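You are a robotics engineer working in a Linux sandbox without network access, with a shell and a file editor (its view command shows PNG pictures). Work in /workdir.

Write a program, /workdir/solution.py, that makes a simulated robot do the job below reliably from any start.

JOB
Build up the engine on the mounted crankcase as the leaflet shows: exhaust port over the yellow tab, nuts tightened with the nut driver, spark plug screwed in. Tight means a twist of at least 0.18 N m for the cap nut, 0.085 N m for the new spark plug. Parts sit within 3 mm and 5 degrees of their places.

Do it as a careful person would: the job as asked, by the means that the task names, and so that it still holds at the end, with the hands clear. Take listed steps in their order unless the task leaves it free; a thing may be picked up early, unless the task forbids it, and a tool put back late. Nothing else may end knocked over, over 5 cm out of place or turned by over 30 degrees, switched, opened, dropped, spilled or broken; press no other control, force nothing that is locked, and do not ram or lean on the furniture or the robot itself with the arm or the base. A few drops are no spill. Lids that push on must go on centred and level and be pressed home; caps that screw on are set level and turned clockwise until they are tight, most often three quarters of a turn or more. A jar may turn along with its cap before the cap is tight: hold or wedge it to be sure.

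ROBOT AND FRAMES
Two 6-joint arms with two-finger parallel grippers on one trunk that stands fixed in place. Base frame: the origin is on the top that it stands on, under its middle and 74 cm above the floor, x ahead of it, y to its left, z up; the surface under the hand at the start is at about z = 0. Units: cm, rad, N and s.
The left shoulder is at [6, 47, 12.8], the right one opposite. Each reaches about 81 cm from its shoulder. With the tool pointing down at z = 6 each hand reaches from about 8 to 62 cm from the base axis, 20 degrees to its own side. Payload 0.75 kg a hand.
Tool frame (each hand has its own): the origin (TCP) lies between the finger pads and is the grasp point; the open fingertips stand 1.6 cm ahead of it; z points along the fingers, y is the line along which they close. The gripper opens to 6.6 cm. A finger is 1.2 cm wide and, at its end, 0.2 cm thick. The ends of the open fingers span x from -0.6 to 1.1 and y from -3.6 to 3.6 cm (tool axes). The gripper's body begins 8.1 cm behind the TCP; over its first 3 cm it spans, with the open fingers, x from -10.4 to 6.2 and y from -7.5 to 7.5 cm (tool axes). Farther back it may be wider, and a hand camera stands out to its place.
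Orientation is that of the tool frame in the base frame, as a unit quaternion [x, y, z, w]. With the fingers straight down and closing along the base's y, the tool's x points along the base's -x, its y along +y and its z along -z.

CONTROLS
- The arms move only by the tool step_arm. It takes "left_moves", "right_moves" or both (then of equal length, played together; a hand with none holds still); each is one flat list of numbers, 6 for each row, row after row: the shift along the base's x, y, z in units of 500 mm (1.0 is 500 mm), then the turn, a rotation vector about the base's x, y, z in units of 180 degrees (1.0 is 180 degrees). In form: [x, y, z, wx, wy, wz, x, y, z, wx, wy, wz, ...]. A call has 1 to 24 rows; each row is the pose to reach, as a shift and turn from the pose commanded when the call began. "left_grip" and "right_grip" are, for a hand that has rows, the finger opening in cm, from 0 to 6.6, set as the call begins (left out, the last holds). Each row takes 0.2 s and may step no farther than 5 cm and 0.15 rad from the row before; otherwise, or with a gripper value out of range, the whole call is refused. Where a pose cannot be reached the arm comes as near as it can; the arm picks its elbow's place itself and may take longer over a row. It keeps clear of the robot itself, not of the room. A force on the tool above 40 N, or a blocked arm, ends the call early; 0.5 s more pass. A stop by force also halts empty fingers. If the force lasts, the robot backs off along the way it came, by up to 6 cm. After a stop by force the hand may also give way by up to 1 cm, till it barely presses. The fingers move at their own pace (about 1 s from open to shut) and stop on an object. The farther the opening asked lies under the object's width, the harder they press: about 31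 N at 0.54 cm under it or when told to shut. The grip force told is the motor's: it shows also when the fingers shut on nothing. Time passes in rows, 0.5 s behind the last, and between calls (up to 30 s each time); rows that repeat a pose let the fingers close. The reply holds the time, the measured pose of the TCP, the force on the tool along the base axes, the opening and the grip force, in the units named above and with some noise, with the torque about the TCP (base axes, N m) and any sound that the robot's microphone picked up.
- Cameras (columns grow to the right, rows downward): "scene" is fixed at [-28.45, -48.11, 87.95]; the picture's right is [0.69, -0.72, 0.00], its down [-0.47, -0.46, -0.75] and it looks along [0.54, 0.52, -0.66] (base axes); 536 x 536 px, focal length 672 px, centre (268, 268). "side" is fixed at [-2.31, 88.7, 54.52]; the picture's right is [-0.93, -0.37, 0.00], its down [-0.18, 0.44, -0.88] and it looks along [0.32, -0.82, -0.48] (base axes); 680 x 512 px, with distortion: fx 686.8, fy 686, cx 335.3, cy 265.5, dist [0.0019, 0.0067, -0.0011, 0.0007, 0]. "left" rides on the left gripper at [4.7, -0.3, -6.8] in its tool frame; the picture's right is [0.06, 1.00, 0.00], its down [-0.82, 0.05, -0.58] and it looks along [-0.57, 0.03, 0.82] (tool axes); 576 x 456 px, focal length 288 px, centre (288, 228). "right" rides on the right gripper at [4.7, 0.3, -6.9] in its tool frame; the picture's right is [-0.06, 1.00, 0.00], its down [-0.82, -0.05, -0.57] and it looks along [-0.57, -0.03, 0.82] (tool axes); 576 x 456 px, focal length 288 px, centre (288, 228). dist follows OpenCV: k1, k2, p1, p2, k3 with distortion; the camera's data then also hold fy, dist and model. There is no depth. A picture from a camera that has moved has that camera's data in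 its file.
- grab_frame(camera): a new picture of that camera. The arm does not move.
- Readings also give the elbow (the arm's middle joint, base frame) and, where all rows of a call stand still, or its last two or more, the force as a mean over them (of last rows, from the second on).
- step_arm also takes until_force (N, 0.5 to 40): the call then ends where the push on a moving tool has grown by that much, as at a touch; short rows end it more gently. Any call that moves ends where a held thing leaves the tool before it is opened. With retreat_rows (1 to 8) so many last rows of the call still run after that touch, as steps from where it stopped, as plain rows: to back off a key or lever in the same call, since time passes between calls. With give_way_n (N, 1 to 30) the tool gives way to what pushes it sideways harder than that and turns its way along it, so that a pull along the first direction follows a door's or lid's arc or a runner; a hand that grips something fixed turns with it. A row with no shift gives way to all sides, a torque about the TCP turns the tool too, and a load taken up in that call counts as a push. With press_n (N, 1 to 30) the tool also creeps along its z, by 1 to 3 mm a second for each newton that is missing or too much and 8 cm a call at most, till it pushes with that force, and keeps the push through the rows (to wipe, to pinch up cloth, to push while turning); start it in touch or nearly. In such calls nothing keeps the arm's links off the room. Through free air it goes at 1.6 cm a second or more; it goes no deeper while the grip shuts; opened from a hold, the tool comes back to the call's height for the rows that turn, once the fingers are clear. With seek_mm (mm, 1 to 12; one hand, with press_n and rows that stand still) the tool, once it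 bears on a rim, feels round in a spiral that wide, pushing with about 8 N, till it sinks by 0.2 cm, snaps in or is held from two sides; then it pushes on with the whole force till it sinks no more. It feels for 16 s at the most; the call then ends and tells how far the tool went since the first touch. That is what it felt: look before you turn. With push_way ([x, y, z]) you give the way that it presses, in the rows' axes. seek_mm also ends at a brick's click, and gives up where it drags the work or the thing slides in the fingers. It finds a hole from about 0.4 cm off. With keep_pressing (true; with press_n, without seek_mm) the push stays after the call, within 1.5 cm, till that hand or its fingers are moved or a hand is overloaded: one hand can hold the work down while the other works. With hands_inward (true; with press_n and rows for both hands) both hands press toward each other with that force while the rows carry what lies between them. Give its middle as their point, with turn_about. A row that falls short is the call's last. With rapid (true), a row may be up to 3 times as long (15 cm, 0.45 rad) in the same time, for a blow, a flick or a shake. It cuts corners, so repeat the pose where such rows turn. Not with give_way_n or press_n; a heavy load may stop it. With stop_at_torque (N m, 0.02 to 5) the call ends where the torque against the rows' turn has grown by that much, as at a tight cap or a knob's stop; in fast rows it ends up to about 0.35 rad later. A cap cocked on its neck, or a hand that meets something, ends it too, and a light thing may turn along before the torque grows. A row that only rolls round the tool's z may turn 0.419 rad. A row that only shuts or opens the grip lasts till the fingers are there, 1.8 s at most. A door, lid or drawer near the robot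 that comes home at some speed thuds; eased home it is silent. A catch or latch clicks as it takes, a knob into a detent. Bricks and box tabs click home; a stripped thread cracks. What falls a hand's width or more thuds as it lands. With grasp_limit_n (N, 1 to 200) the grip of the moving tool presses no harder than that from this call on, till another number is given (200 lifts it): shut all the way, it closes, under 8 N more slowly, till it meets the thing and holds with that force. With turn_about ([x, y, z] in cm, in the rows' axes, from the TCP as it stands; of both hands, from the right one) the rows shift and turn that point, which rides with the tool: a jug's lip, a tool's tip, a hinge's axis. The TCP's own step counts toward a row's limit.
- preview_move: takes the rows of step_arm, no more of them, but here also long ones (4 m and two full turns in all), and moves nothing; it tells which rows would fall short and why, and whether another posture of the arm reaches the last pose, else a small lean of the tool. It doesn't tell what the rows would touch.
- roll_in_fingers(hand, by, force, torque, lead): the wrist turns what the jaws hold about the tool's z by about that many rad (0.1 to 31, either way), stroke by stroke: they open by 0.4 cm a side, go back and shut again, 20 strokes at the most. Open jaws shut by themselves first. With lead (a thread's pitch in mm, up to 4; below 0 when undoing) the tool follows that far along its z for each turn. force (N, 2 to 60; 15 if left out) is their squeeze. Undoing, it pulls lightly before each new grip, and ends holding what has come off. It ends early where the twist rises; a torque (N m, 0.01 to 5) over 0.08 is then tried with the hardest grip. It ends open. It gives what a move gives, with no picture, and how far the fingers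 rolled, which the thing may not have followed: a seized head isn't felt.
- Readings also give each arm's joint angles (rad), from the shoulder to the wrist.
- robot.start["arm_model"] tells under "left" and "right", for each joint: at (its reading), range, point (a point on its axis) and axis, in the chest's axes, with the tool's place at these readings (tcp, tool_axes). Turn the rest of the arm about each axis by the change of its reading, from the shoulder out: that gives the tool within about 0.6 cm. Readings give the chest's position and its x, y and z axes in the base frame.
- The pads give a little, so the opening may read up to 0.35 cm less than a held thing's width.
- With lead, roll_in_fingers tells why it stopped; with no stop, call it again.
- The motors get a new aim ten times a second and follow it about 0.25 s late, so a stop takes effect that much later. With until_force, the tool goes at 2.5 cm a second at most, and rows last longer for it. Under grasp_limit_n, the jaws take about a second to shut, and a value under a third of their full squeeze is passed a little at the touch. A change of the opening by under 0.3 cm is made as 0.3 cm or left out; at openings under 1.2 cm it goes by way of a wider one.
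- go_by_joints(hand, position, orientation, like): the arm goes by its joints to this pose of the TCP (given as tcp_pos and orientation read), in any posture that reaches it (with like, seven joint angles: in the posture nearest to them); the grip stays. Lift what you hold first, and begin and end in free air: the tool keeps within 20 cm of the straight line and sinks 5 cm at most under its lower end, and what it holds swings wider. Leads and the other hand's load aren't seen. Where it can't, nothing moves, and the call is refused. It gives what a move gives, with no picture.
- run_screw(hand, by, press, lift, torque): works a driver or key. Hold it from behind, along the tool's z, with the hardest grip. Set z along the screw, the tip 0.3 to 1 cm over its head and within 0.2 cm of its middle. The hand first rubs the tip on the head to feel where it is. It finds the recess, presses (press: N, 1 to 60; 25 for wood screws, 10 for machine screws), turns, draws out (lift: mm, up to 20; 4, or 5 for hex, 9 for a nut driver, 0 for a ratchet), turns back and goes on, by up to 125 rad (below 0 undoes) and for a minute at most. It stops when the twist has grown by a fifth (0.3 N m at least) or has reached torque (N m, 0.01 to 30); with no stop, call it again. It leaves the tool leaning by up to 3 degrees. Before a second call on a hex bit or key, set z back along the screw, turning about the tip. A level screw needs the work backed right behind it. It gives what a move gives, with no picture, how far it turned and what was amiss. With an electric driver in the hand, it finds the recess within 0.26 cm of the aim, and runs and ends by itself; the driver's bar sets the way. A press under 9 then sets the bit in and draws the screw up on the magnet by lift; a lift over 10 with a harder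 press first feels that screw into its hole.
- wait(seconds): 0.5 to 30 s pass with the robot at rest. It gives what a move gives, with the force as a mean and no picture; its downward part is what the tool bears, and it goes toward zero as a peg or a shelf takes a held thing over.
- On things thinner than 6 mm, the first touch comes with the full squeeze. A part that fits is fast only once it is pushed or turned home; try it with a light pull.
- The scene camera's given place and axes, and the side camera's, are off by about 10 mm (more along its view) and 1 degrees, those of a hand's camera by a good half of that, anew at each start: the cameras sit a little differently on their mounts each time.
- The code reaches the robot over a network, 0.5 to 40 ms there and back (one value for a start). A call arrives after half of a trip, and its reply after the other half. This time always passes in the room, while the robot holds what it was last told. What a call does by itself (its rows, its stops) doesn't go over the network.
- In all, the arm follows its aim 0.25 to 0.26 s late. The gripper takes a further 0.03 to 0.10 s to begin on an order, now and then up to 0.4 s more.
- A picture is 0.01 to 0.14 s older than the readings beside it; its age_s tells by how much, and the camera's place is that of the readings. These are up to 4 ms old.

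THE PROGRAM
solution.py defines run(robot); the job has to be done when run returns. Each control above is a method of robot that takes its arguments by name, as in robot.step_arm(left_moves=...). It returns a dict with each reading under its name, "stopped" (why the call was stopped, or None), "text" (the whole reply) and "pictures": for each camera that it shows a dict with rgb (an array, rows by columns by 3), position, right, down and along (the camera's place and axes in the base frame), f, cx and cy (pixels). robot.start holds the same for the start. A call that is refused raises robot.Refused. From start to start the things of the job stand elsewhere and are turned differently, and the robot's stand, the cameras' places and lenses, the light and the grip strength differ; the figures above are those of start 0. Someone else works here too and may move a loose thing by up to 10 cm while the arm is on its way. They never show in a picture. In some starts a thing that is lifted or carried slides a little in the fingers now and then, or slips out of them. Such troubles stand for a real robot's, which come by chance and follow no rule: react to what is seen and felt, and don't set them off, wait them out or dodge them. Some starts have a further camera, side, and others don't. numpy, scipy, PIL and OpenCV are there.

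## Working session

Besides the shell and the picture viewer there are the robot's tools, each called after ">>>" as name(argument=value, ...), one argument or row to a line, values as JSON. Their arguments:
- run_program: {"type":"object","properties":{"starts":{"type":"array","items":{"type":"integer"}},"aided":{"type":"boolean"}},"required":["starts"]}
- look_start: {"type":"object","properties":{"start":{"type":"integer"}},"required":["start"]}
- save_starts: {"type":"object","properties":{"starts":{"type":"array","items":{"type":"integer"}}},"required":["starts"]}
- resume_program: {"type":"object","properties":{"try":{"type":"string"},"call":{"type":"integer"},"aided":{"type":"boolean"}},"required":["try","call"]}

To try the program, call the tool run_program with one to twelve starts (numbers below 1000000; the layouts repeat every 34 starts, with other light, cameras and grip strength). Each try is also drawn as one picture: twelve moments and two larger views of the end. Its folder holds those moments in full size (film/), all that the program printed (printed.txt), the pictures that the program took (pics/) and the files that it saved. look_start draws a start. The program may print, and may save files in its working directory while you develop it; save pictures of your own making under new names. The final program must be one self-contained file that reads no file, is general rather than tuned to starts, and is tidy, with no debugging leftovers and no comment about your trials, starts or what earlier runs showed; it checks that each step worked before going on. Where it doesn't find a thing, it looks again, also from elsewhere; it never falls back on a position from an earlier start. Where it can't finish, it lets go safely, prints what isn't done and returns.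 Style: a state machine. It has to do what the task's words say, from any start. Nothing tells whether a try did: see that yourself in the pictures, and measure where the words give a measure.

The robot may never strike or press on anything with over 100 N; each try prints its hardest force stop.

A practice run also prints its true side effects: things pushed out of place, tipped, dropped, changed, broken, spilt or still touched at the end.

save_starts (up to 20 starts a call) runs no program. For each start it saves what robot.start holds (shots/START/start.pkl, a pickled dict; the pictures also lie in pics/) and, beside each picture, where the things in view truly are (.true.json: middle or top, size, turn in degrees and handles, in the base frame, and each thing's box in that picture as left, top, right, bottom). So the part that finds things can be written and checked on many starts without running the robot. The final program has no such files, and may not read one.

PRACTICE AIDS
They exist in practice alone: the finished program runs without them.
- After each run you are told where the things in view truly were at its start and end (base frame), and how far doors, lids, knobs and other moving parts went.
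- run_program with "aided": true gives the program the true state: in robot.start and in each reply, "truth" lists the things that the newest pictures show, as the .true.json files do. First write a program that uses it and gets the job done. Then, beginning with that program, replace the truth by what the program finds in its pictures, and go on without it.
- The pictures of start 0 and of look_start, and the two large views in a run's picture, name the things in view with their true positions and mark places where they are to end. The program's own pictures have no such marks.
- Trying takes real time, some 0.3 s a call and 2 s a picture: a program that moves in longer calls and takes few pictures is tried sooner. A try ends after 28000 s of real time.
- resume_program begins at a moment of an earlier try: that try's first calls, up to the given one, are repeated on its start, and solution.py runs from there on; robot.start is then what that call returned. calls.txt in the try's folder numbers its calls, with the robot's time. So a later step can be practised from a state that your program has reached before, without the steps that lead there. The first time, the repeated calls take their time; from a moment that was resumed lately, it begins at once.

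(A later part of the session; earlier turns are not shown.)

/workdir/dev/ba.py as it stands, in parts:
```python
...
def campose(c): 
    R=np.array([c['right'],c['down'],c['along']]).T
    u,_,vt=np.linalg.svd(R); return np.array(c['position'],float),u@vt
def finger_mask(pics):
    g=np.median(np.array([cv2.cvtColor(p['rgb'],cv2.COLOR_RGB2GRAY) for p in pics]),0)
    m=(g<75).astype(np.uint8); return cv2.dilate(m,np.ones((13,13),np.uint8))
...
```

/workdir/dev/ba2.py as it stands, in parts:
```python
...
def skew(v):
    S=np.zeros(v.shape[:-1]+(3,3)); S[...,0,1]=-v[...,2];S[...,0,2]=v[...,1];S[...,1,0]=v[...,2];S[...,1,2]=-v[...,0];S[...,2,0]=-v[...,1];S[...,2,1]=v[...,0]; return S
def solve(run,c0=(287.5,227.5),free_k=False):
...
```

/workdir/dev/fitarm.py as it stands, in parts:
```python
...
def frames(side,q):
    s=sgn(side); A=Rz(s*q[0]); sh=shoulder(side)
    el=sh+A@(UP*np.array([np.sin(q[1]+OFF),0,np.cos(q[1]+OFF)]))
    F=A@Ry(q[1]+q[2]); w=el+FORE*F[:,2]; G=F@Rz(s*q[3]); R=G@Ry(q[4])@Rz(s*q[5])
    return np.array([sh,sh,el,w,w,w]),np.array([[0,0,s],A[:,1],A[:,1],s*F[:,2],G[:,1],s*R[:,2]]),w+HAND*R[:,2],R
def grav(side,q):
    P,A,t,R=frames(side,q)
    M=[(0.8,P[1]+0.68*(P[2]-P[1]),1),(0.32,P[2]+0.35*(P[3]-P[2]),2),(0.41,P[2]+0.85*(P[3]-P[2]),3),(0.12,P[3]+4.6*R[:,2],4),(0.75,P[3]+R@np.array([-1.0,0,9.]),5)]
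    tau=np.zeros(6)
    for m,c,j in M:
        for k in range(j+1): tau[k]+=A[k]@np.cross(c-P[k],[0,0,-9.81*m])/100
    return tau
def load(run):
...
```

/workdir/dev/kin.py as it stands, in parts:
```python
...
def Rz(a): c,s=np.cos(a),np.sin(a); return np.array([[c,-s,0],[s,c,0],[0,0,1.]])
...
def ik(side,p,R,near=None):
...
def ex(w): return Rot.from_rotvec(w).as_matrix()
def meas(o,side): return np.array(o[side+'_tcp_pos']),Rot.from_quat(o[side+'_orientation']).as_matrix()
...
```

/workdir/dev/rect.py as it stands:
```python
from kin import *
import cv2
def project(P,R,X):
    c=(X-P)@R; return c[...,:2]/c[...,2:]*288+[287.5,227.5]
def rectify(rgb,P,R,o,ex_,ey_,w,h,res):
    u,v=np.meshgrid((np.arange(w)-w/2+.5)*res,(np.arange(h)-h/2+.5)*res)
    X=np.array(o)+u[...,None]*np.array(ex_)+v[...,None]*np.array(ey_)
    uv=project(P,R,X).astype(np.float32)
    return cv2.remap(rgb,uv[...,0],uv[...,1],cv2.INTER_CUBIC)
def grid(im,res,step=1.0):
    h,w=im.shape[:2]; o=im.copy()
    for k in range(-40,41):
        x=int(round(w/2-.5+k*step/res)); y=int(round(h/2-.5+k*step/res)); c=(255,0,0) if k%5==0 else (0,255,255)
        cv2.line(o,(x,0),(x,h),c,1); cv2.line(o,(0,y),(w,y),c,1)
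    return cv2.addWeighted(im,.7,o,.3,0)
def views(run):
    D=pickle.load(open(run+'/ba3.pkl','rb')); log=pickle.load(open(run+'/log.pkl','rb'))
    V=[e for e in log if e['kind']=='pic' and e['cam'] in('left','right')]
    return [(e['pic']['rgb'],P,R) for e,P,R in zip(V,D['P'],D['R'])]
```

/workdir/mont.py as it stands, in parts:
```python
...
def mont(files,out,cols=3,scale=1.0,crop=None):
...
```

View /workdir/view/m.png

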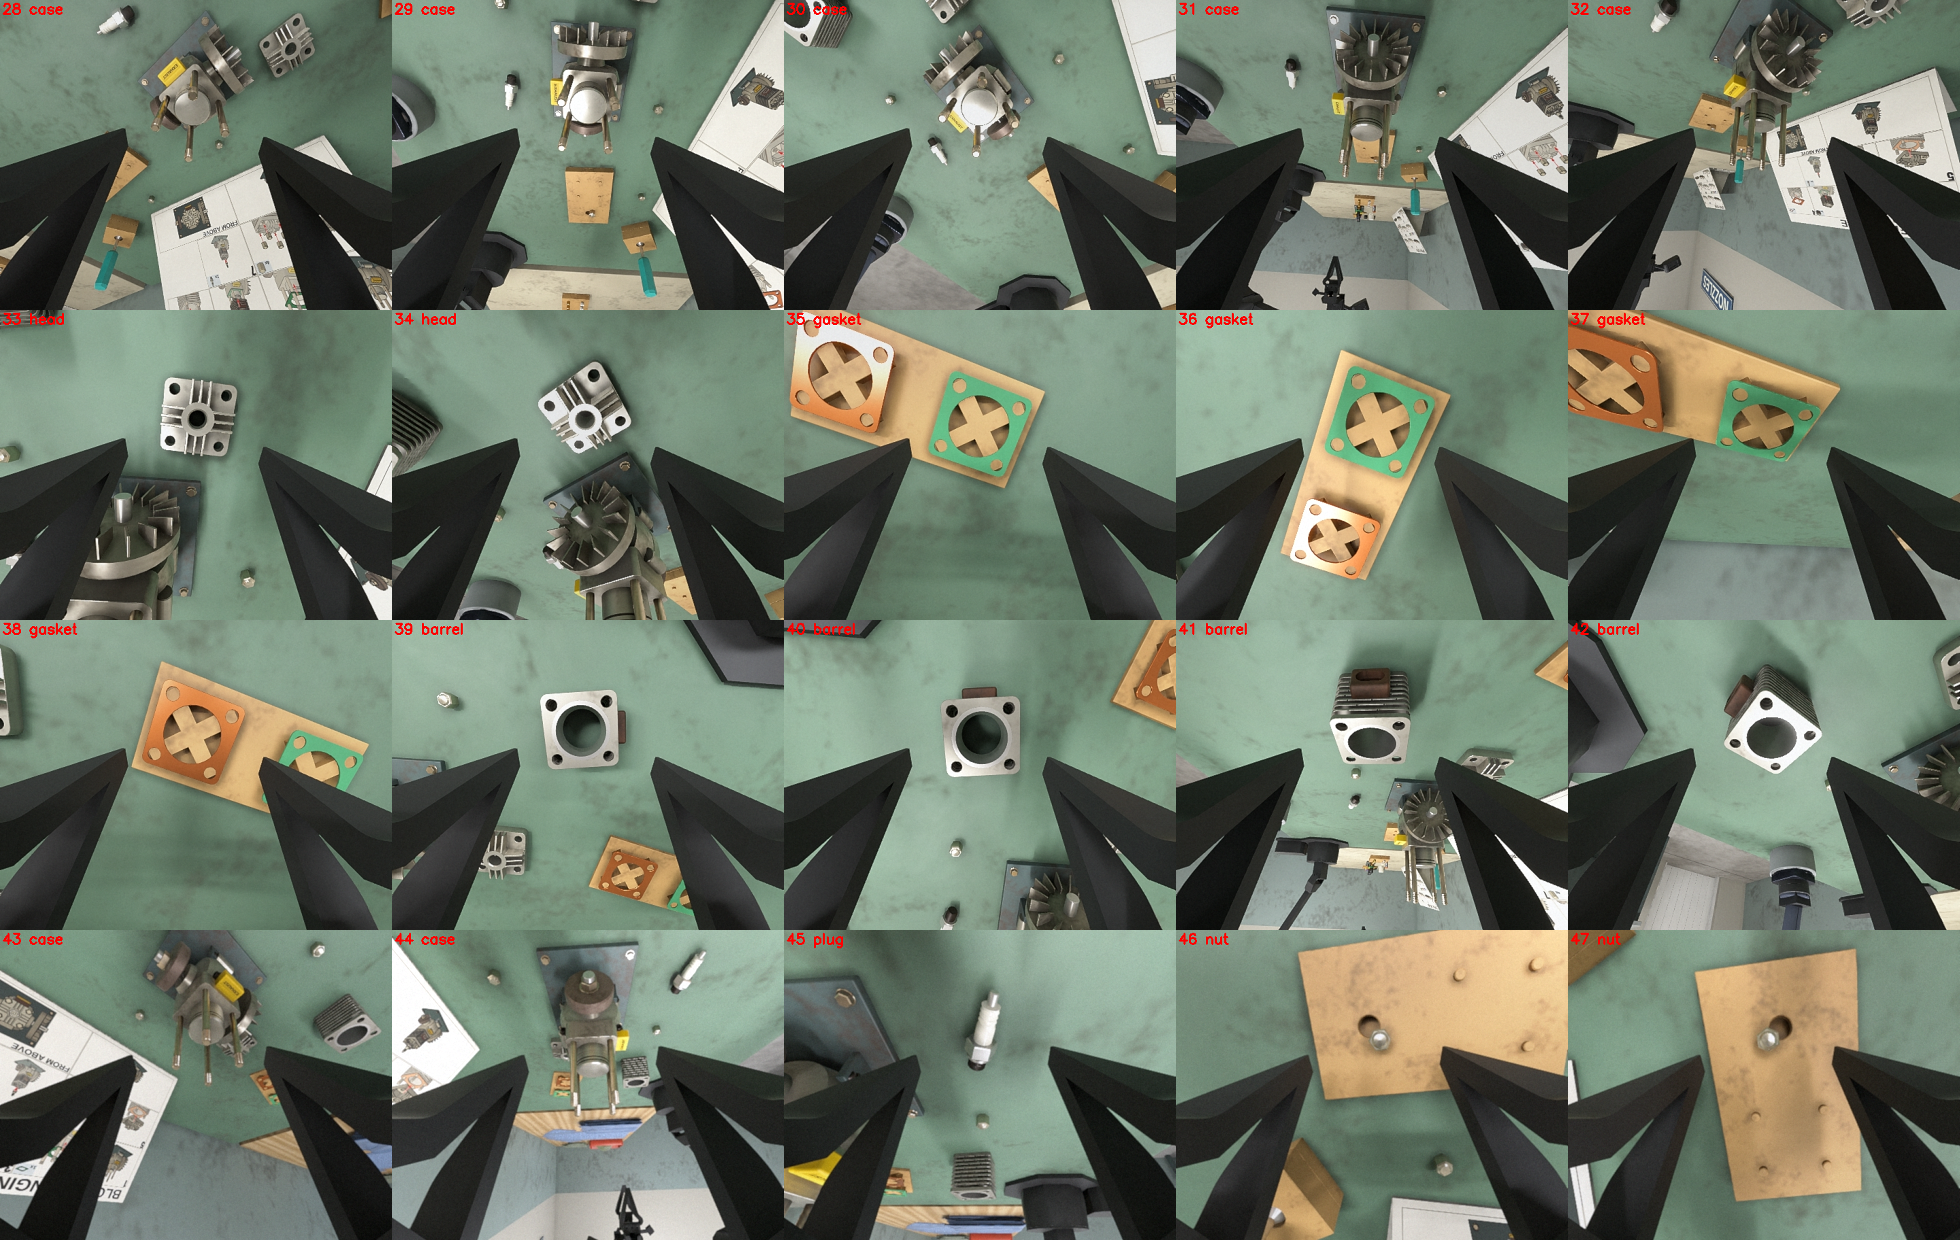

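View /workdir/view/m2.png

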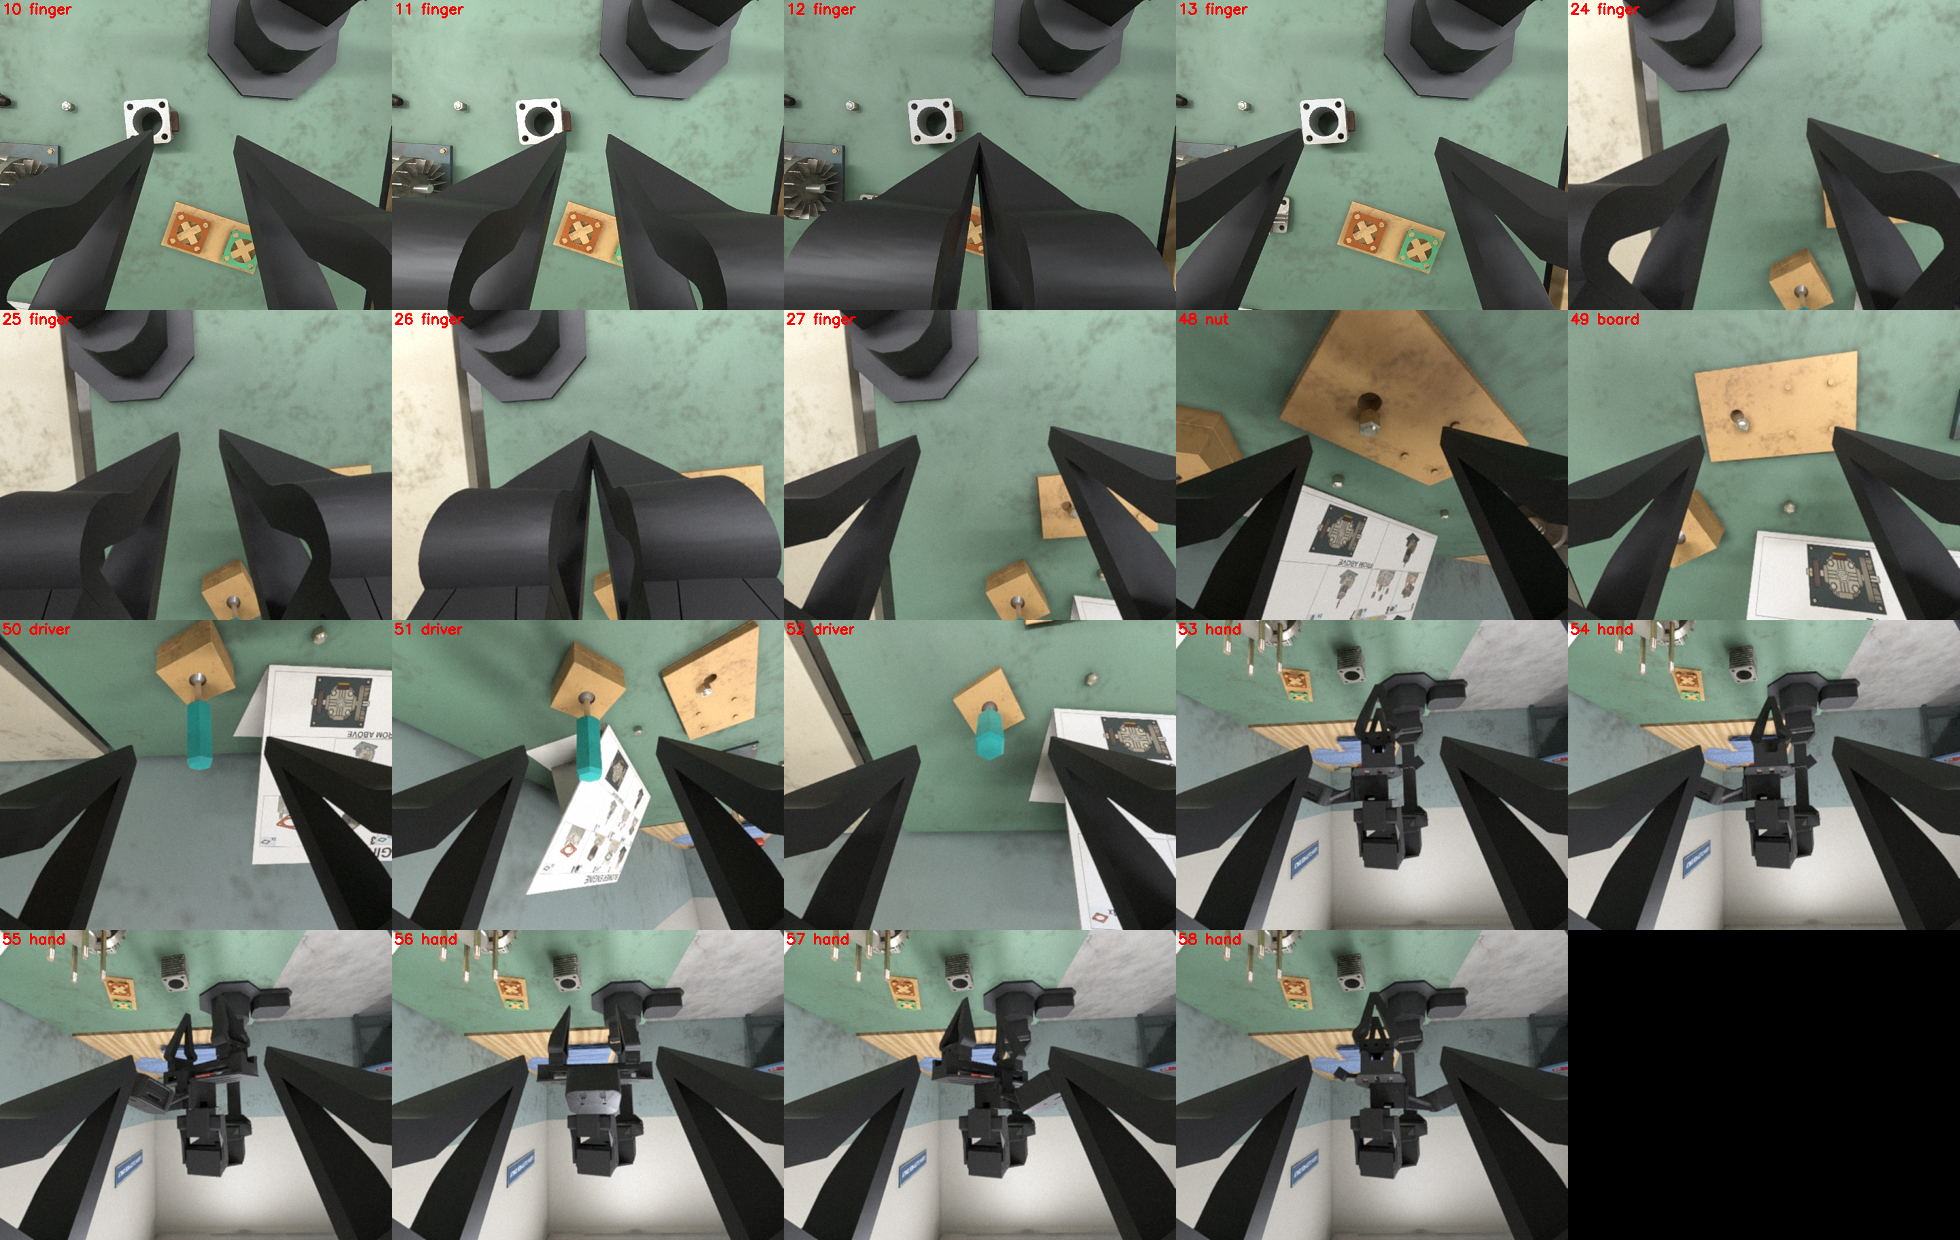

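```bash
cd /workdir/dev; cat > pba.py <<'E'
from kin import *
import cv2
from fitarm import frames, grav
from ba import campose, finger_mask
from ba2 import skew
C0=np.array([287.5,227.5]); F=288.
NP=16
def campose_model(side,q,y,mount):
    tau=grav(side,q); qq=q+y[:6]; qq[1:5]+=y[12:16]*tau[1:5]
    Pj,Aj,p,Rt=frames(side,qq)
    P=p+Rt@(mount[0]+y[6:9]); R=Rt@ex(y[9:12])@mount[1]
    G=np.zeros((6,NP)); G[:3,:6]=np.cross(Aj,P-Pj).T; G[3:,:6]=Aj.T; G[:3,6:9]=Rt; G[3:,9:12]=Rt; G[:,12:16]=G[:,1:5]*tau[1:5]
    return P,R,G
def tracks(V):
    bf=cv2.BFMatcher(); K=np.array([[288,0,287.5],[0,288,227.5],[0,0,1.]]); par={}
    def find(a):
        while par.setdefault(a,a)!=a: par[a]=par[par[a]]; a=par[a]
        return a
    for i in range(len(V)):
        for j in range(i):
            a,b=V[i],V[j]
            m=[x for x,y in bf.knnMatch(a['d'],b['d'],k=2) if x.distance<0.75*y.distance]
            if len(m)<12: continue
            ia=np.array([x.queryIdx for x in m]); ib=np.array([x.trainIdx for x in m])
            E,inl=cv2.findEssentialMat(a['uv'][ia],b['uv'][ib],K,cv2.RANSAC,0.999,0.8,300)
            if inl is None or inl.sum()<10: continue
            for u,v in zip(ia[inl.ravel()>0],ib[inl.ravel()>0]): par[find((i,u))]=find((j,v))
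    tr={}
    for a in list(par): tr.setdefault(find(a),[]).append(a)
    return [t for t in tr.values() if len(set(i for i,_ in t))==len(t)]
def calibrate(V,mount,tr,verbose=True):
    y=np.zeros((2,NP)); X=[];obs=[];green=[]
    for t in tr:
        A=np.zeros((3,3));b=np.zeros(3)
        for i,u in t:
            d=V[i]['R']@np.r_[(V[i]['uv'][u]-C0)/F,1]; d/=np.linalg.norm(d)
            M=np.eye(3)-np.outer(d,d); A+=M; b+=M@V[i]['p']
        if np.linalg.eigvalsh(A)[0]<0.015: continue
        x=np.linalg.solve(A,b)
        if not(-8<x[2]<30): continue
        for i,u in t: obs.append((i,len(X),*V[i]['uv'][u]))
        X.append(x); green.append(all(V[i]['green'][u] for i,u in t))
    X=np.array(X);obs=np.array(obs);green=np.array(green)
    ci=obs[:,0].astype(int); pi=obs[:,1].astype(int); uv=obs[:,2:]; m=len(X)
    sd=np.r_[np.radians([1,.7,.7,3,3,3]),[.6]*3,np.radians([.5]*3),np.radians([.1,.15,.5,.5])]
    for it in range(25):
        sc=max(0.6,20*0.7**it)
        P=[];R=[];G=[]
        for v in V:
            k=int(v['cam']=='right'); a,b,g=campose_model(v['cam'],v['q'],y[k],mount[v['cam']])
            GG=np.zeros((6,2*NP)); GG[:,k*NP:(k+1)*NP]=g; P.append(a);R.append(b);G.append(GG)
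        P,R,G=map(np.array,(P,R,G))
        d=X[pi]-P[ci]; Rt=R[ci].transpose(0,2,1); c=np.einsum('nij,nj->ni',Rt,d); xy=c[:,:2]/c[:,2:]
        r=F*xy+C0-uv
        J=np.zeros((len(c),2,3)); J[:,0,0]=J[:,1,1]=F/c[:,2]; J[:,:,2]=-F*xy/c[:,2:]
        w=np.sqrt(1/(1+(r**2).sum(1)/sc**2)**(1 if it<12 else 2))*(c[:,2]>1)/0.5
        JX=J@Rt*w[:,None,None]; JC=np.concatenate([-JX,JX@skew(d)],2)@G[ci]; rw=r*w[:,None]
        Hx=np.tile(np.eye(3)*1e-3,(m,1,1)); np.add.at(Hx,pi,JX.transpose(0,2,1)@JX)
        gx=np.zeros((m,3)); np.add.at(gx,pi,np.einsum('nij,ni->nj',JX,rw))
        wz=green/(0.03**2)/(1+(X[:,2]/(sc*.25))**2)**2*min(1,(0.6/sc)**2); Hx[:,2,2]+=wz; gx[:,2]+=wz*X[:,2]
        W=np.zeros((m,2*NP,3)); np.add.at(W,pi,JC.transpose(0,2,1)@JX)
        A=JC.reshape(-1,2*NP); wp=np.tile(1/sd**2,2); Hi=np.linalg.inv(Hx); WH=W@Hi
        H=A.T@A+np.diag(wp)-np.einsum('mij,mkj->ik',WH,W); g=A.T@rw.ravel()+wp*y.ravel()-np.einsum('mij,mj->i',WH,gx)
        dy=-np.linalg.solve(H,g); y+=dy.reshape(2,-1); X-=np.einsum('mij,mj->mi',Hi,gx+np.einsum('mij,i->mj',W,dy))
    e=np.linalg.norm(r,axis=1); s=np.sqrt(np.diag(np.linalg.inv(H))).reshape(2,-1)
    if verbose:
        print('pts',m,'obs',len(e),'green',green.sum(),(np.abs(X[green,2])<.1).sum(),'median',np.median(e).round(3),'inl',(e<1).mean().round(2))
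        for a in (*y,*s): print('   off',np.degrees(a[:6]),'mount',a[6:9],np.degrees(a[9:12]),'sag',np.degrees(a[12:]))
    return y,P,R,X
def prep(log,tags=None):
    V=[e for e in log if e['kind']=='pic' and e['cam'] in('left','right') and (tags is None or e.get('tag') in tags)]
    masks={s:finger_mask([e['pic'] for e in V if e['cam']==s]) for s in('left','right')}
    sift=cv2.SIFT_create(contrastThreshold=0.008,enable_precise_upscale=True); mount={}
    for e in V:
        rgb=e['pic']['rgb']; g=cv2.cvtColor(rgb,cv2.COLOR_RGB2GRAY)
        k,d=sift.detectAndCompute(g,1-masks[e['cam']])
        e['uv']=np.array([x.pt for x in k]); e['d']=d; e['p'],e['R']=campose(e['pic'])
        f=cv2.GaussianBlur(rgb.astype(np.float32),(0,0),1)+1; gm=((f[...,1]/f[...,0]>1.06)&(f[...,1]/f[...,0]<1.7)&(f[...,1]/f[...,2]>1.04)&(f[...,1]>50)).astype(np.uint8)
        dt=cv2.distanceTransform(gm,cv2.DIST_L2,3); e['green']=np.array([dt[int(x.pt[1]),int(x.pt[0])]>1.5*x.size+2 for x in k])
    for side in('left','right'):
        T=[(meas(v['o'],side),v) for v in V if v['cam']==side]
        mount[side]=(np.mean([R.T@(v['p']-p) for (p,R),v in T],0),Rot.from_matrix([R.T@v['R'] for (p,R),v in T]).mean().as_matrix())
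    for v in V:
        mp,mR=mount[v['cam']]; R=v['R']@mR.T; v['q']=ik(v['cam'],v['p']-R@mp,R)
    return V,mount
if __name__=='__main__':
  np.set_printoptions(suppress=True,linewidth=220,precision=2)
  for run in sys.argv[1:]:
    log=pickle.load(open(run+'/log.pkl','rb')); V,mount=prep(log)
    tr=tracks(V); y,P,R,X=calibrate(V,mount,tr)
    pickle.dump(dict(y=y,P=P,R=R,mount=mount,V=[dict(rgb=v['pic']['rgb'],cam=v['cam'],tag=v.get('tag'),q=v['q'],o=v['o']) for v in V]),open(run+'/pba.pkl','wb'))
    S=[v for v in V if v['cam']=='left'][:7]+[v for v in V if v['cam']=='right'][:7]
    t=time.time(); calibrate(S,mount,tracks(S)); print(time.time()-t)
E
sed -i '1i import sys' pba.py; time python3 pba.py ../runs/006_start0 ../runs/005_start{0,3,7,12}
```

```text
pts 2313 obs 7826 green 801 764 median 0.28 inl 0.77
   off [ 0.21  0.09 -0.85 -0.04  0.27  0.7 ] mount [0.57 0.06 0.29] [ 0.14  0.23 -0.02] sag [-0.02  0.04  0.17  0.18]
   off [ 0.34 -0.14 -0.04 -2.2   0.32  1.24] mount [ 0.24 -0.2  -0.29] [-0.27  0.23  0.05] sag [-0.   -0.01  0.24  0.21]
   off [0.01 0.05 0.08 0.01 0.02 0.49] mount [0.01 0.05 0.02] [0.01 0.01 0.49] sag [0.   0.02 0.04 0.04]
   off [0.01 0.05 0.06 0.01 0.01 0.49] mount [0.01 0.04 0.01] [0.01 0.02 0.49] sag [0.   0.01 0.04 0.03]
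pts 778 obs 2086 green 332 327 median 0.197 inl 0.87
   off [ 0.11  0.3  -0.59  0.03  0.24  0.52] mount [0.52 0.12 0.28] [ 0.15  0.3  -0.02] sag [-0.05 -0.04  0.08  0.46]
   off [ 0.36 -0.15  0.54 -2.2   0.36  1.27] mount [ 0.29 -0.26 -0.22] [-0.37  0.03  0.05] sag [-0.   -0.16  0.43  0.21]
   off [0.03 0.14 0.32 0.03 0.05 0.49] mount [0.03 0.05 0.05] [0.03 0.04 0.49] sag [0.01 0.08 0.09 0.14]
   off [0.04 0.11 0.2  0.03 0.05 0.49] mount [0.03 0.05 0.04] [0.03 0.05 0.49] sag [0.01 0.05 0.11 0.1 ]
4.444200754165649
pts 3170 obs 11799 green 1299 1256 median 0.307 inl 0.79
   off [ 0.15  0.1  -0.53 -0.02  0.27  0.6 ] mount [0.53 0.12 0.28] [ 0.21  0.31 -0.03] sag [-0.01 -0.04  0.21  0.36]
   off [ 0.34  0.1   0.12 -2.2   0.39  1.26] mount [ 0.28 -0.16 -0.33] [-0.26  0.11  0.04] sag [-0.   -0.09  0.14  0.24]
   off [0.01 0.04 0.11 0.01 0.02 0.49] mount [0.01 0.04 0.02] [0.01 0.01 0.49] sag [0.   0.03 0.04 0.04]
   off [0.01 0.05 0.14 0.01 0.02 0.49] mount [0.01 0.04 0.02] [0.01 0.02 0.49] sag [0.   0.04 0.03 0.04]
pts 638 obs 1708 green 289 282 median 0.201 inl 0.84
   off [ 0.18 -0.18 -0.64 -0.03  0.22  0.61] mount [0.46 0.09 0.39] [ 0.15  0.41 -0.02] sag [-0.01  0.01  0.47  0.63]
   off [ 0.32 -0.21 -0.23 -2.17  0.08  1.33] mount [ 0.32  0.   -0.49] [0.01 0.03 0.04] sag [ 0.04  0.11 -0.09  0.09]
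   off [0.04 0.15 0.3  0.03 0.05 0.49] mount [0.02 0.05 0.05] [0.03 0.04 0.49] sag [0.01 0.08 0.09 0.14]
   off [0.05 0.22 0.41 0.04 0.07 0.49] mount [0.04 0.05 0.07] [0.05 0.07 0.49] sag [0.02 0.11 0.14 0.14]
5.0323028564453125
pts 2595 obs 10179 green 1268 1223 median 0.321 inl 0.78
   off [ 0.57  0.09  0.37  0.32 -3.19 -1.51] mount [ 0.73 -0.13  0.  ] [-0.2   0.47  0.05] sag [ 0.01 -0.    0.1  -0.01]
   off [-0.52  0.25 -0.51 -0.06  1.33  2.8 ] mount [ 1.09 -0.19 -1.21] [0.13 0.06 0.09] sag [-0.03  0.01  0.02 -0.05]
   off [0.01 0.05 0.12 0.01 0.02 0.49] mount [0.01 0.05 0.02] [0.01 0.02 0.49] sag [0.   0.03 0.04 0.04]
   off [0.01 0.07 0.15 0.01 0.02 0.49] mount [0.01 0.05 0.02] [0.01 0.02 0.49] sag [0.   0.04 0.04 0.05]
pts 516 obs 1372 green 248 245 median 0.195 inl 0.87
   off [ 0.63  0.02  0.11  0.24 -3.06 -1.38] mount [ 0.72 -0.13  0.13] [-0.11  0.38  0.04] sag [ 0.01  0.04  0.   -0.22]
   off [-0.57 -0.03 -0.12 -0.06  1.52  2.7 ] mount [ 1.02 -0.3  -1.08] [-0.03  0.11  0.09] sag [-0.01 -0.13  0.13  0.27]
   off [0.04 0.15 0.34 0.04 0.06 0.49] mount [0.03 0.05 0.05] [0.04 0.05 0.49] sag [0.01 0.09 0.1  0.16]
   off [0.04 0.22 0.4  0.04 0.07 0.49] mount [0.04 0.06 0.06] [0.04 0.06 0.49] sag [0.02 0.11 0.12 0.14]
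4.713196039199829
pts 3277 obs 15276 green 1536 1513 median 0.253 inl 0.87
   off [-0.14  0.05  0.64  0.07  0.35  5.12] mount [0.54 0.51 0.14] [ 0.52  0.18 -0.17] sag [ 0.01 -0.17  0.33  0.42]
   off [-1.24  0.15 -1.07  4.21  1.56 -0.76] mount [ 0.25 -0.44 -0.44] [-0.08  0.04  0.01] sag [ 0.01 -0.02  0.19  0.1 ]
   off [0.01 0.04 0.11 0.01 0.02 0.49] mount [0.01 0.05 0.01] [0.01 0.01 0.49] sag [0.   0.03 0.03 0.04]
   off [0.01 0.04 0.09 0.01 0.01 0.49] mount [0.01 0.04 0.01] [0.01 0.01 0.49] sag [0.   0.02 0.03 0.03]
pts 832 obs 2549 green 456 453 median 0.19 inl 0.91
   off [-0.01 -0.22  0.33  0.05  0.26  5.21] mount [0.52 0.51 0.14] [ 0.6   0.19 -0.18] sag [ 0.03 -0.02  0.27  0.1 ]
   off [-1.18  0.14 -1.26  4.23  1.68 -0.79] mount [ 0.2  -0.46 -0.35] [-0.12  0.11  0.01] sag [0.   0.01 0.48 0.15]
   off [0.03 0.14 0.35 0.03 0.05 0.49] mount [0.03 0.05 0.05] [0.03 0.04 0.49] sag [0.01 0.09 0.1  0.15]
   off [0.03 0.14 0.34 0.02 0.05 0.49] mount [0.02 0.05 0.04] [0.03 0.04 0.49] sag [0.01 0.09 0.09 0.09]
3.237971782684326
pts 3739 obs 17132 green 1936 1911 median 0.28 inl 0.87
   off [ 0.31 -0.12 -0.25 -1.38  1.54  2.04] mount [-0.13 -0.04  0.45] [-0.21  0.28 -0.05] sag [ 0.01 -0.03  0.61  0.55]
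   off [-0.88 -0.3   0.16  2.69  0.77 -0.18] mount [ 0.53 -0.07  0.25] [-0.1   0.06  0.  ] sag [ 0.01 -0.04  0.07  0.04]
   off [0.01 0.03 0.1  0.01 0.02 0.49] mount [0.01 0.04 0.01] [0.01 0.01 0.49] sag [0.   0.02 0.03 0.03]
   off [0.01 0.04 0.1  0.01 0.01 0.49] mount [0.01 0.04 0.01] [0.01 0.01 0.49] sag [0.   0.03 0.02 0.03]
pts 1043 obs 3114 green 520 518 median 0.188 inl 0.93
   off [ 0.36 -0.3  -0.47 -1.4   1.38  2.01] mount [-0.12 -0.01  0.42] [-0.17  0.28 -0.05] sag [0.   0.08 0.62 0.38]
   off [-0.86 -0.54  0.54  2.67  0.73 -0.22] mount [ 0.53 -0.06  0.23] [-0.07  0.05 -0.  ] sag [ 0.02 -0.09  0.13  0.29]
   off [0.02 0.1  0.26 0.02 0.04 0.49] mount [0.02 0.04 0.03] [0.03 0.03 0.49] sag [0.01 0.07 0.07 0.12]
   off [0.03 0.13 0.35 0.02 0.04 0.49] mount [0.02 0.05 0.04] [0.03 0.04 0.49] sag [0.01 0.09 0.08 0.08]
3.6298987865448
real	5m40.448s
user	6m49.486s
sys	0m2.732s
```

```bash
cd /workdir/dev; cat > t5.py <<'E'
from rect import *
sys_=__import__('sys'); sys_.path.insert(0,'..'); from mont import mont
D=pickle.load(open('../runs/006_start0/pba.pkl','rb')); V=D['V']
def gam(im): return (255*(im/255.)**0.5).astype(np.uint8)[...,::-1]
ims=[]
for i in (11,12,25):
    ims.append(cv2.resize(gam(V[i]['rgb'][160:280,208:368]),None,fx=4,fy=4,interpolation=cv2.INTER_CUBIC))
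for i in (54,56,58):
    ims.append(cv2.resize(gam(V[i]['rgb'][70:250,170:410]),None,fx=8/3,fy=8/3,interpolation=cv2.INTER_CUBIC))
mont(ims,'../view/m.png',3,1)
E
python3 t5.py
```

```text
(no output)
```

View /workdir/view/m.png

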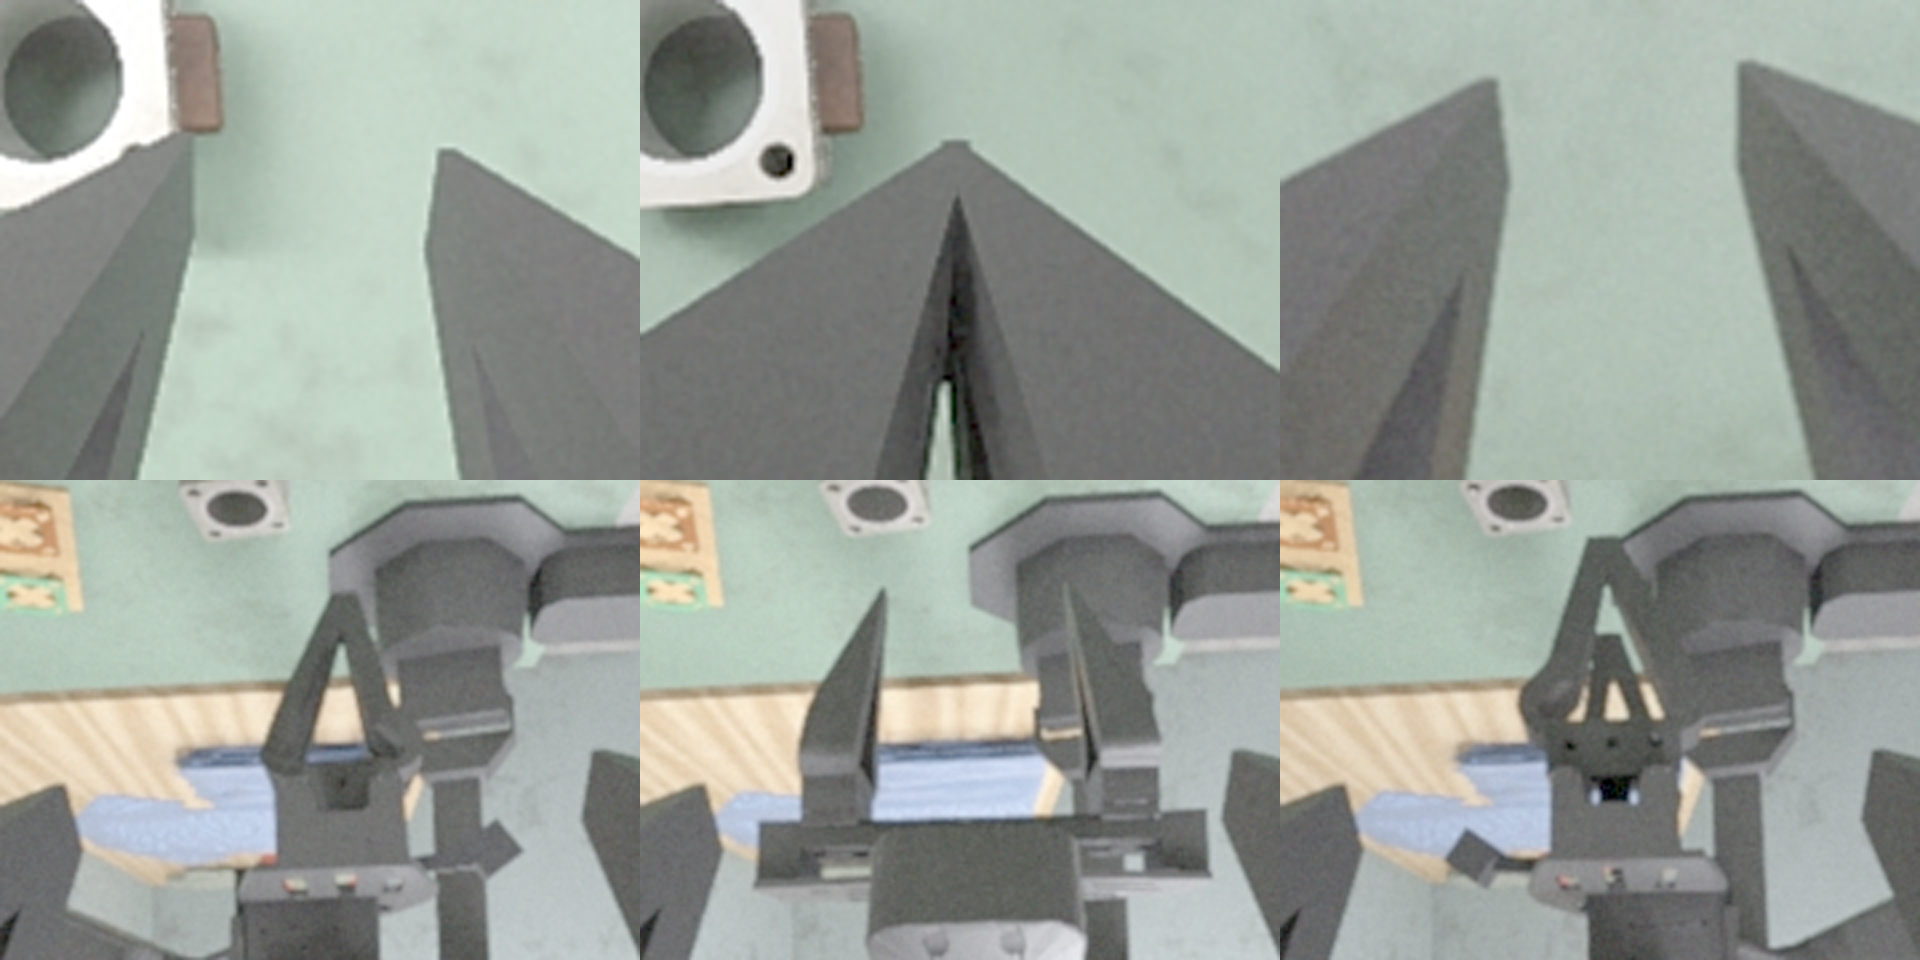

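```bash
cd /workdir/dev; cat > t6.py <<'E'
from rect import *
from scipy.optimize import least_squares
from scipy.ndimage import map_coordinates
np.set_printoptions(suppress=True,linewidth=220,precision=3)
data=[];mounts=[]
for run in ['006_start0','005_start3','005_start7','005_start12']:
    D=pickle.load(open(f'../runs/{run}/pba.pkl','rb'))
    for k,side in enumerate(('left','right')):
        V=[v for v in D['V'] if v['cam']==side]; y=D['y'][k]; mp,mR=D['mount'][side]
        mounts.append((mp+y[6:9],ex(y[9:12])@mR))
        g=np.median([v['rgb'].mean(2) for v in V if v['o'][side+'_width']>6.5],0)
        data.append((len(mounts)-1,np.mean([v['o'][side+'_width'] for v in V if v['o'][side+'_width']>6.5]),g))
        for v in V:
            if v['tag']=='finger' and v['o'][side+'_width']<6: data.append((len(mounts)-1,v['o'][side+'_width'],v['rgb'].mean(2)))
print([round(d[1],2) for d in data])
def segs(s,w):
    xa,xb,zt,dl,t,k1,k2,k3,k4,ws=s; out=[]
    for m in(1,-1):
        y=w/2*ws+dl; A=np.array([xa,m*y,zt]);B=np.array([xb,m*y,zt]);A2=np.array([xa,m*(y+t),zt])
        d1=np.array([k1,m*k2,-1]); d2=np.array([-k3,m*k4,-1])
        out+=[(A2+.15*d1,A2+3.0*d1,m,30),(B+(A-B)*.2,A+(B-A)*.15,m,12),(B+4.5*d2,B+.2*d2,m,30),(A+(A2-A)*.3,A+(A2-A)*.7,m,2)]
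    return out
def mt(x,i):
    d=x[10+6*i:16+6*i]; Q=Rz(d[5]); return Q@(mounts[i][0]+d[:3]),Q@ex([d[3],d[4],0])@mounts[i][1]
x=np.r_[.6,-.6,1.6,0,.15,.33,.4,.33,.07,1,np.zeros(6*len(mounts))]
for rng in (14,10,6,3,2,2):
    obs=[]
    for i,w,g in data:
        P,R=mt(x,i)
        for k,(a,b,m,n) in enumerate(segs(x[:10],w)):
            if w<1 and k%4 in(1,2): continue
            if k%4==3 and rng>3: continue
            uv=project(P,R,np.linspace(a,b,n)); t=uv[-1]-uv[0]; t/=np.linalg.norm(t); nr=np.array([t[1],-t[0]])*m
            s=np.arange(-rng-1,rng+1.01,.25); pts=uv[:,None]+s[None,:,None]*nr
            pr=map_coordinates(g,[pts[...,1],pts[...,0]],order=1,mode='nearest'); d=pr[:,4:]-pr[:,:-4]; j=np.clip(d.argmax(1),2,d.shape[1]-3)
            r=np.arange(n); y0,y1,y2=d[r,j-2],d[r,j],d[r,j+2]; off=s[2:-2][j]+.5*np.clip(.5*(y0-y2)/(y0-2*y1+y2-1e-6),-1,1)
            good=(y1>12)&(uv[:,0]>5)&(uv[:,0]<570)&(uv[:,1]<450)
            obs.append((i,w,k,(uv+off[:,None]*nr)[good]))
    def res(x):
        out=[]
        for i,w,k,e in obs:
            a,b,m,n=segs(x[:10],w)[k]; uv=project(*mt(x,i),np.array([a,b])); t=uv[1]-uv[0]; t/=np.linalg.norm(t)
            out.append((e-uv[0])@[t[1],-t[0]])
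        return np.r_[np.concatenate(out),(x[10:].reshape(-1,6)/[.03,.04,.03,.001,.001,.02]).ravel()*1.5]
    r=least_squares(res,x,loss='soft_l1',f_scale=.5,max_nfev=15); x=r.x
    print(rng,x[:10],np.median(np.abs(r.fun)))
print(np.c_[x[10:].reshape(-1,6)[:,:3],np.degrees(x[10:].reshape(-1,6)[:,3:])])
for i in range(len(mounts)): print(mt(x,i)[0])
E
python3 t6.py
```

```text
[np.float64(6.59), 4.0, 2.0, 0.0, np.float64(6.59), 4.0, 2.0, 0.0, np.float64(6.6), np.float64(6.6), np.float64(6.6), np.float64(6.6), np.float64(6.6), np.float64(6.6)]
14 [ 0.702 -0.375  1.841 -0.011  0.022  0.194  0.463  0.366  0.102  1.027] 0.19344998710877587
10 [ 0.712 -0.381  1.916 -0.01  -0.015  0.197  0.45   0.363  0.101  1.033] 0.18464798481704792
6 [ 0.667 -0.447  2.074 -0.008 -0.023  0.2    0.444  0.362  0.101  1.05 ] 0.17910305871447674
3 [ 0.674 -0.425  2.041 -0.01   0.002  0.204  0.436  0.364  0.101  1.047] 0.18090988990010973
2 [ 0.626 -0.432  2.049 -0.016  0.109  0.219  0.398  0.369  0.104  1.05 ] 0.1891682671046295
2 [ 0.628 -0.429  2.044 -0.015  0.111  0.22   0.396  0.368  0.103  1.049] 0.1805215913644801
[[ 0.073 -0.019  0.055 -0.008  0.031 -0.248]
 [ 0.083 -0.001 -0.01   0.018  0.003  0.491]
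 [-0.141  0.001  0.054 -0.007  0.003 -0.843]
 [-0.035  0.118 -0.002  0.001 -0.006  0.547]
 [-0.097 -0.034 -0.001 -0.005 -0.004  0.85 ]
 [-0.125  0.036 -0.075 -0.    -0.019 -0.029]
 [ 0.083 -0.003 -0.088 -0.013 -0.007 -0.148]
 [ 0.052  0.026  0.051  0.006  0.007  0.783]]
[ 5.263 -0.273 -6.604]
[ 4.907  0.104 -7.155]
[ 5.399 -0.472 -6.823]
[ 5.711  0.213 -7.837]
[ 5.262  0.328 -6.757]
[ 4.937 -0.122 -7.329]
[ 4.591 -0.385 -6.562]
[ 5.191  0.315 -6.572]
```

```bash
cd /workdir/dev; sed -i 's/y=w\/2\*ws+dl/y=w\/2+dl/; s/\[.03,.04,.03,.001,.001,.02\]/[.1,.1,.1,.003,.003,.02]/' t6.py; python3 t6.py | tail -19; cat > t7.py <<'E'
from rect import *
import sys; sys.path.insert(0,'..'); from mont import mont
D=pickle.load(open('../runs/006_start0/pba.pkl','rb')); V=D['V']; P=D['P']; R=D['R']
def top(i,c,yaw,res=.02,n=450):
    return grid(rectify(V[i]['rgb'],P[i],R[i],c,Rz(np.radians(yaw))[:,0],-Rz(np.radians(yaw))[:,1],n,n,res),res)[...,::-1]
ims=[top(36,[41.8,45,1.7],-106),top(38,[39.2,35.7,1.7],-106),top(39,[21.7,29.5,5.4],-172),top(41,[21.7,29.5,5.4],-172),top(33,[37,19.9,1.2],-3),top(34,[37,19.9,1.2],-3),top(33,[37,19.9,2.6],-3),top(34,[37,19.9,2.6],-3)]
mont(ims,'../view/m.png',4,1)
E
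python3 t7.py
```

```text
3 [ 0.886 -0.165  1.627 -0.01   0.003  0.202  0.438  0.364  0.102  0.029] 0.1775878531778502
2 [ 0.852 -0.157  1.611 -0.015  0.109  0.218  0.4    0.368  0.103  0.775] 0.17999209238923752
2 [  0.851  -0.157   1.613  -0.015   0.111   0.218   0.399   0.368   0.103 -13.963] 0.17104503416563904
[[ 0.07  -0.017  0.021 -0.082  0.125 -0.295]
 [ 0.106  0.    -0.011  0.071  0.005  0.511]
 [-0.147  0.006  0.043 -0.113  0.027 -0.908]
 [-0.049  0.115  0.033  0.044 -0.014  0.563]
 [-0.093 -0.065 -0.02  -0.107  0.004  0.763]
 [-0.092  0.045 -0.06   0.023 -0.114 -0.045]
 [ 0.129 -0.007 -0.112 -0.17  -0.096 -0.232]
 [ 0.058  0.032  0.027  0.146  0.016  0.89 ]]
[ 5.259 -0.275 -6.637]
[ 4.929  0.108 -7.156]
[ 5.393 -0.473 -6.834]
[ 5.698  0.212 -7.803]
[ 5.266  0.289 -6.775]
[ 4.97  -0.114 -7.314]
[ 4.637 -0.396 -6.585]
[ 5.196  0.331 -6.596]
```

View /workdir/view/m.png

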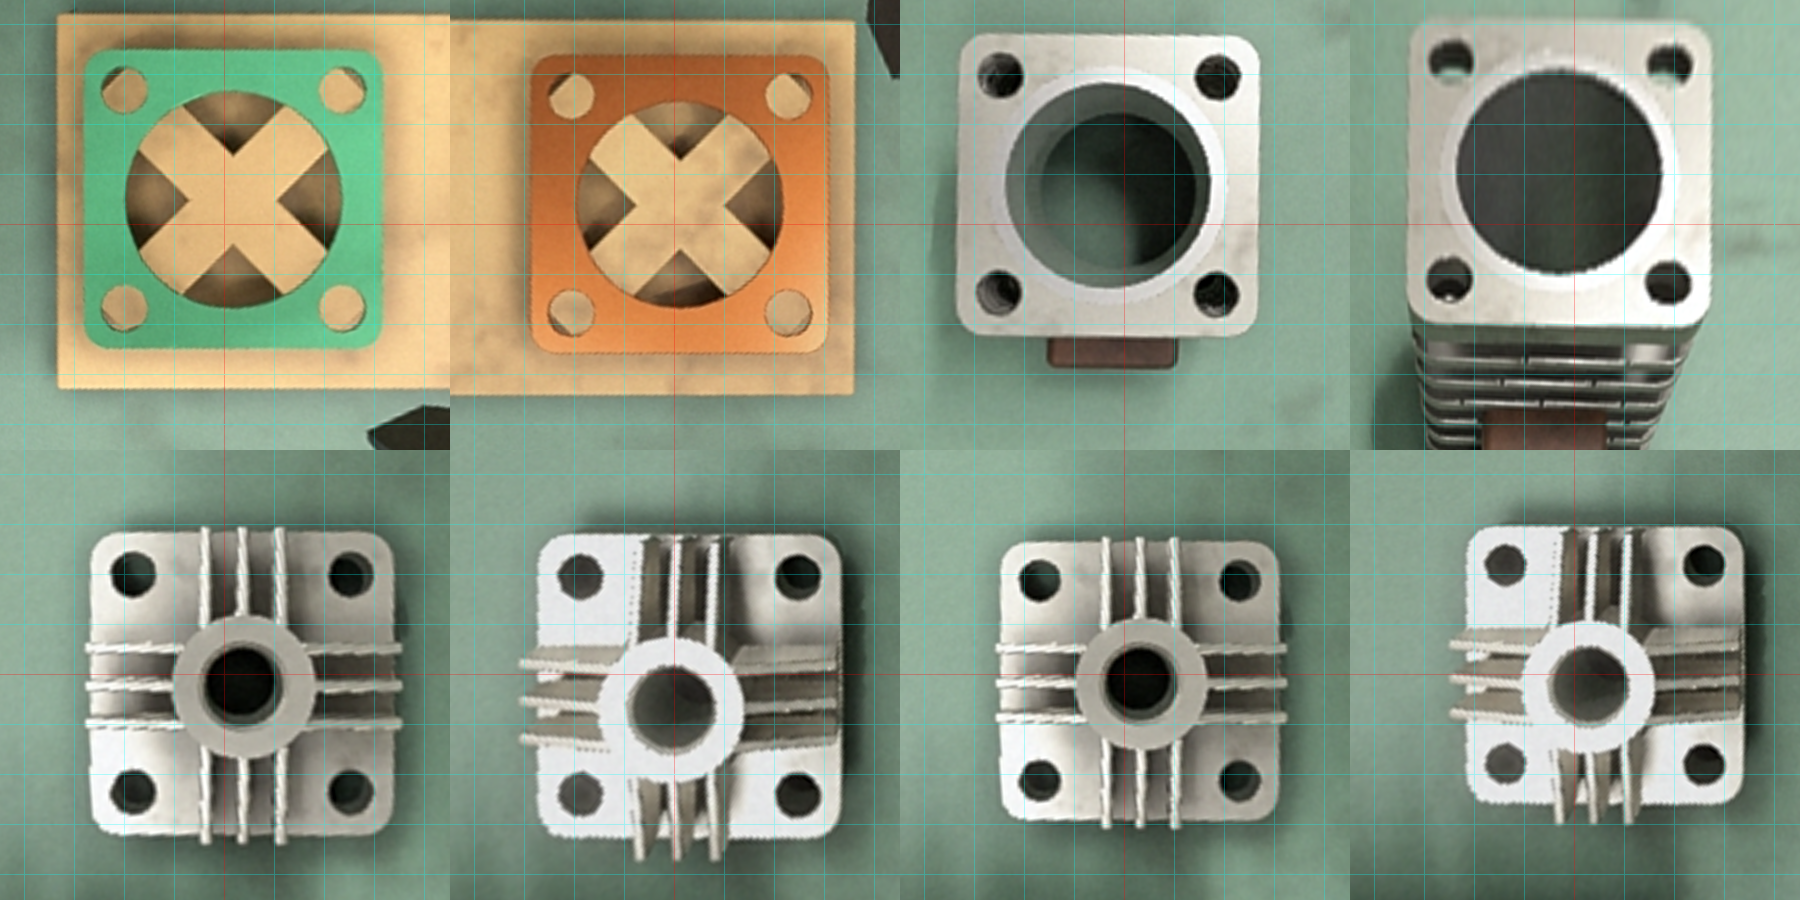

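```bash
cd /workdir/dev; cat > t8.py <<'E'
from rect import *
import sys; sys.path.insert(0,'..'); from mont import mont
D=pickle.load(open('../runs/006_start0/pba.pkl','rb')); V=D['V']; P=D['P']; R=D['R']
def top(i,c,yaw,res=.02,n=450):
    return grid(rectify(V[i]['rgb'],P[i],R[i],c,Rz(np.radians(yaw))[:,0],-Rz(np.radians(yaw))[:,1],n,n,res),res)[...,::-1]
def side(i,c,yaw,res=.02,n=450,h=450):
    return grid(rectify(V[i]['rgb'],P[i],R[i],c,Rz(np.radians(yaw))[:,0],[0,0,-1],n,h,res),res)[...,::-1]
if __name__=='__main__':
    C=[32.3,7]
    ims=[top(i,C+[17.5],0) for i in (28,29,30,43)]+[top(i,C+[9.2],0,.03) for i in (28,29,30)]+[top(29,C+[12],0)]
    ims+=[side(31,[32.3,9.17,13],0,.025),side(44,[32.3,4.83,13],0,.025),side(31,[32.3,12,5],0,.03),side(44,[32.3,2,5],0,.03)]
    mont(ims,'../view/m.png',4,1)
E
python3 t8.py
```

```text
(no output)
```

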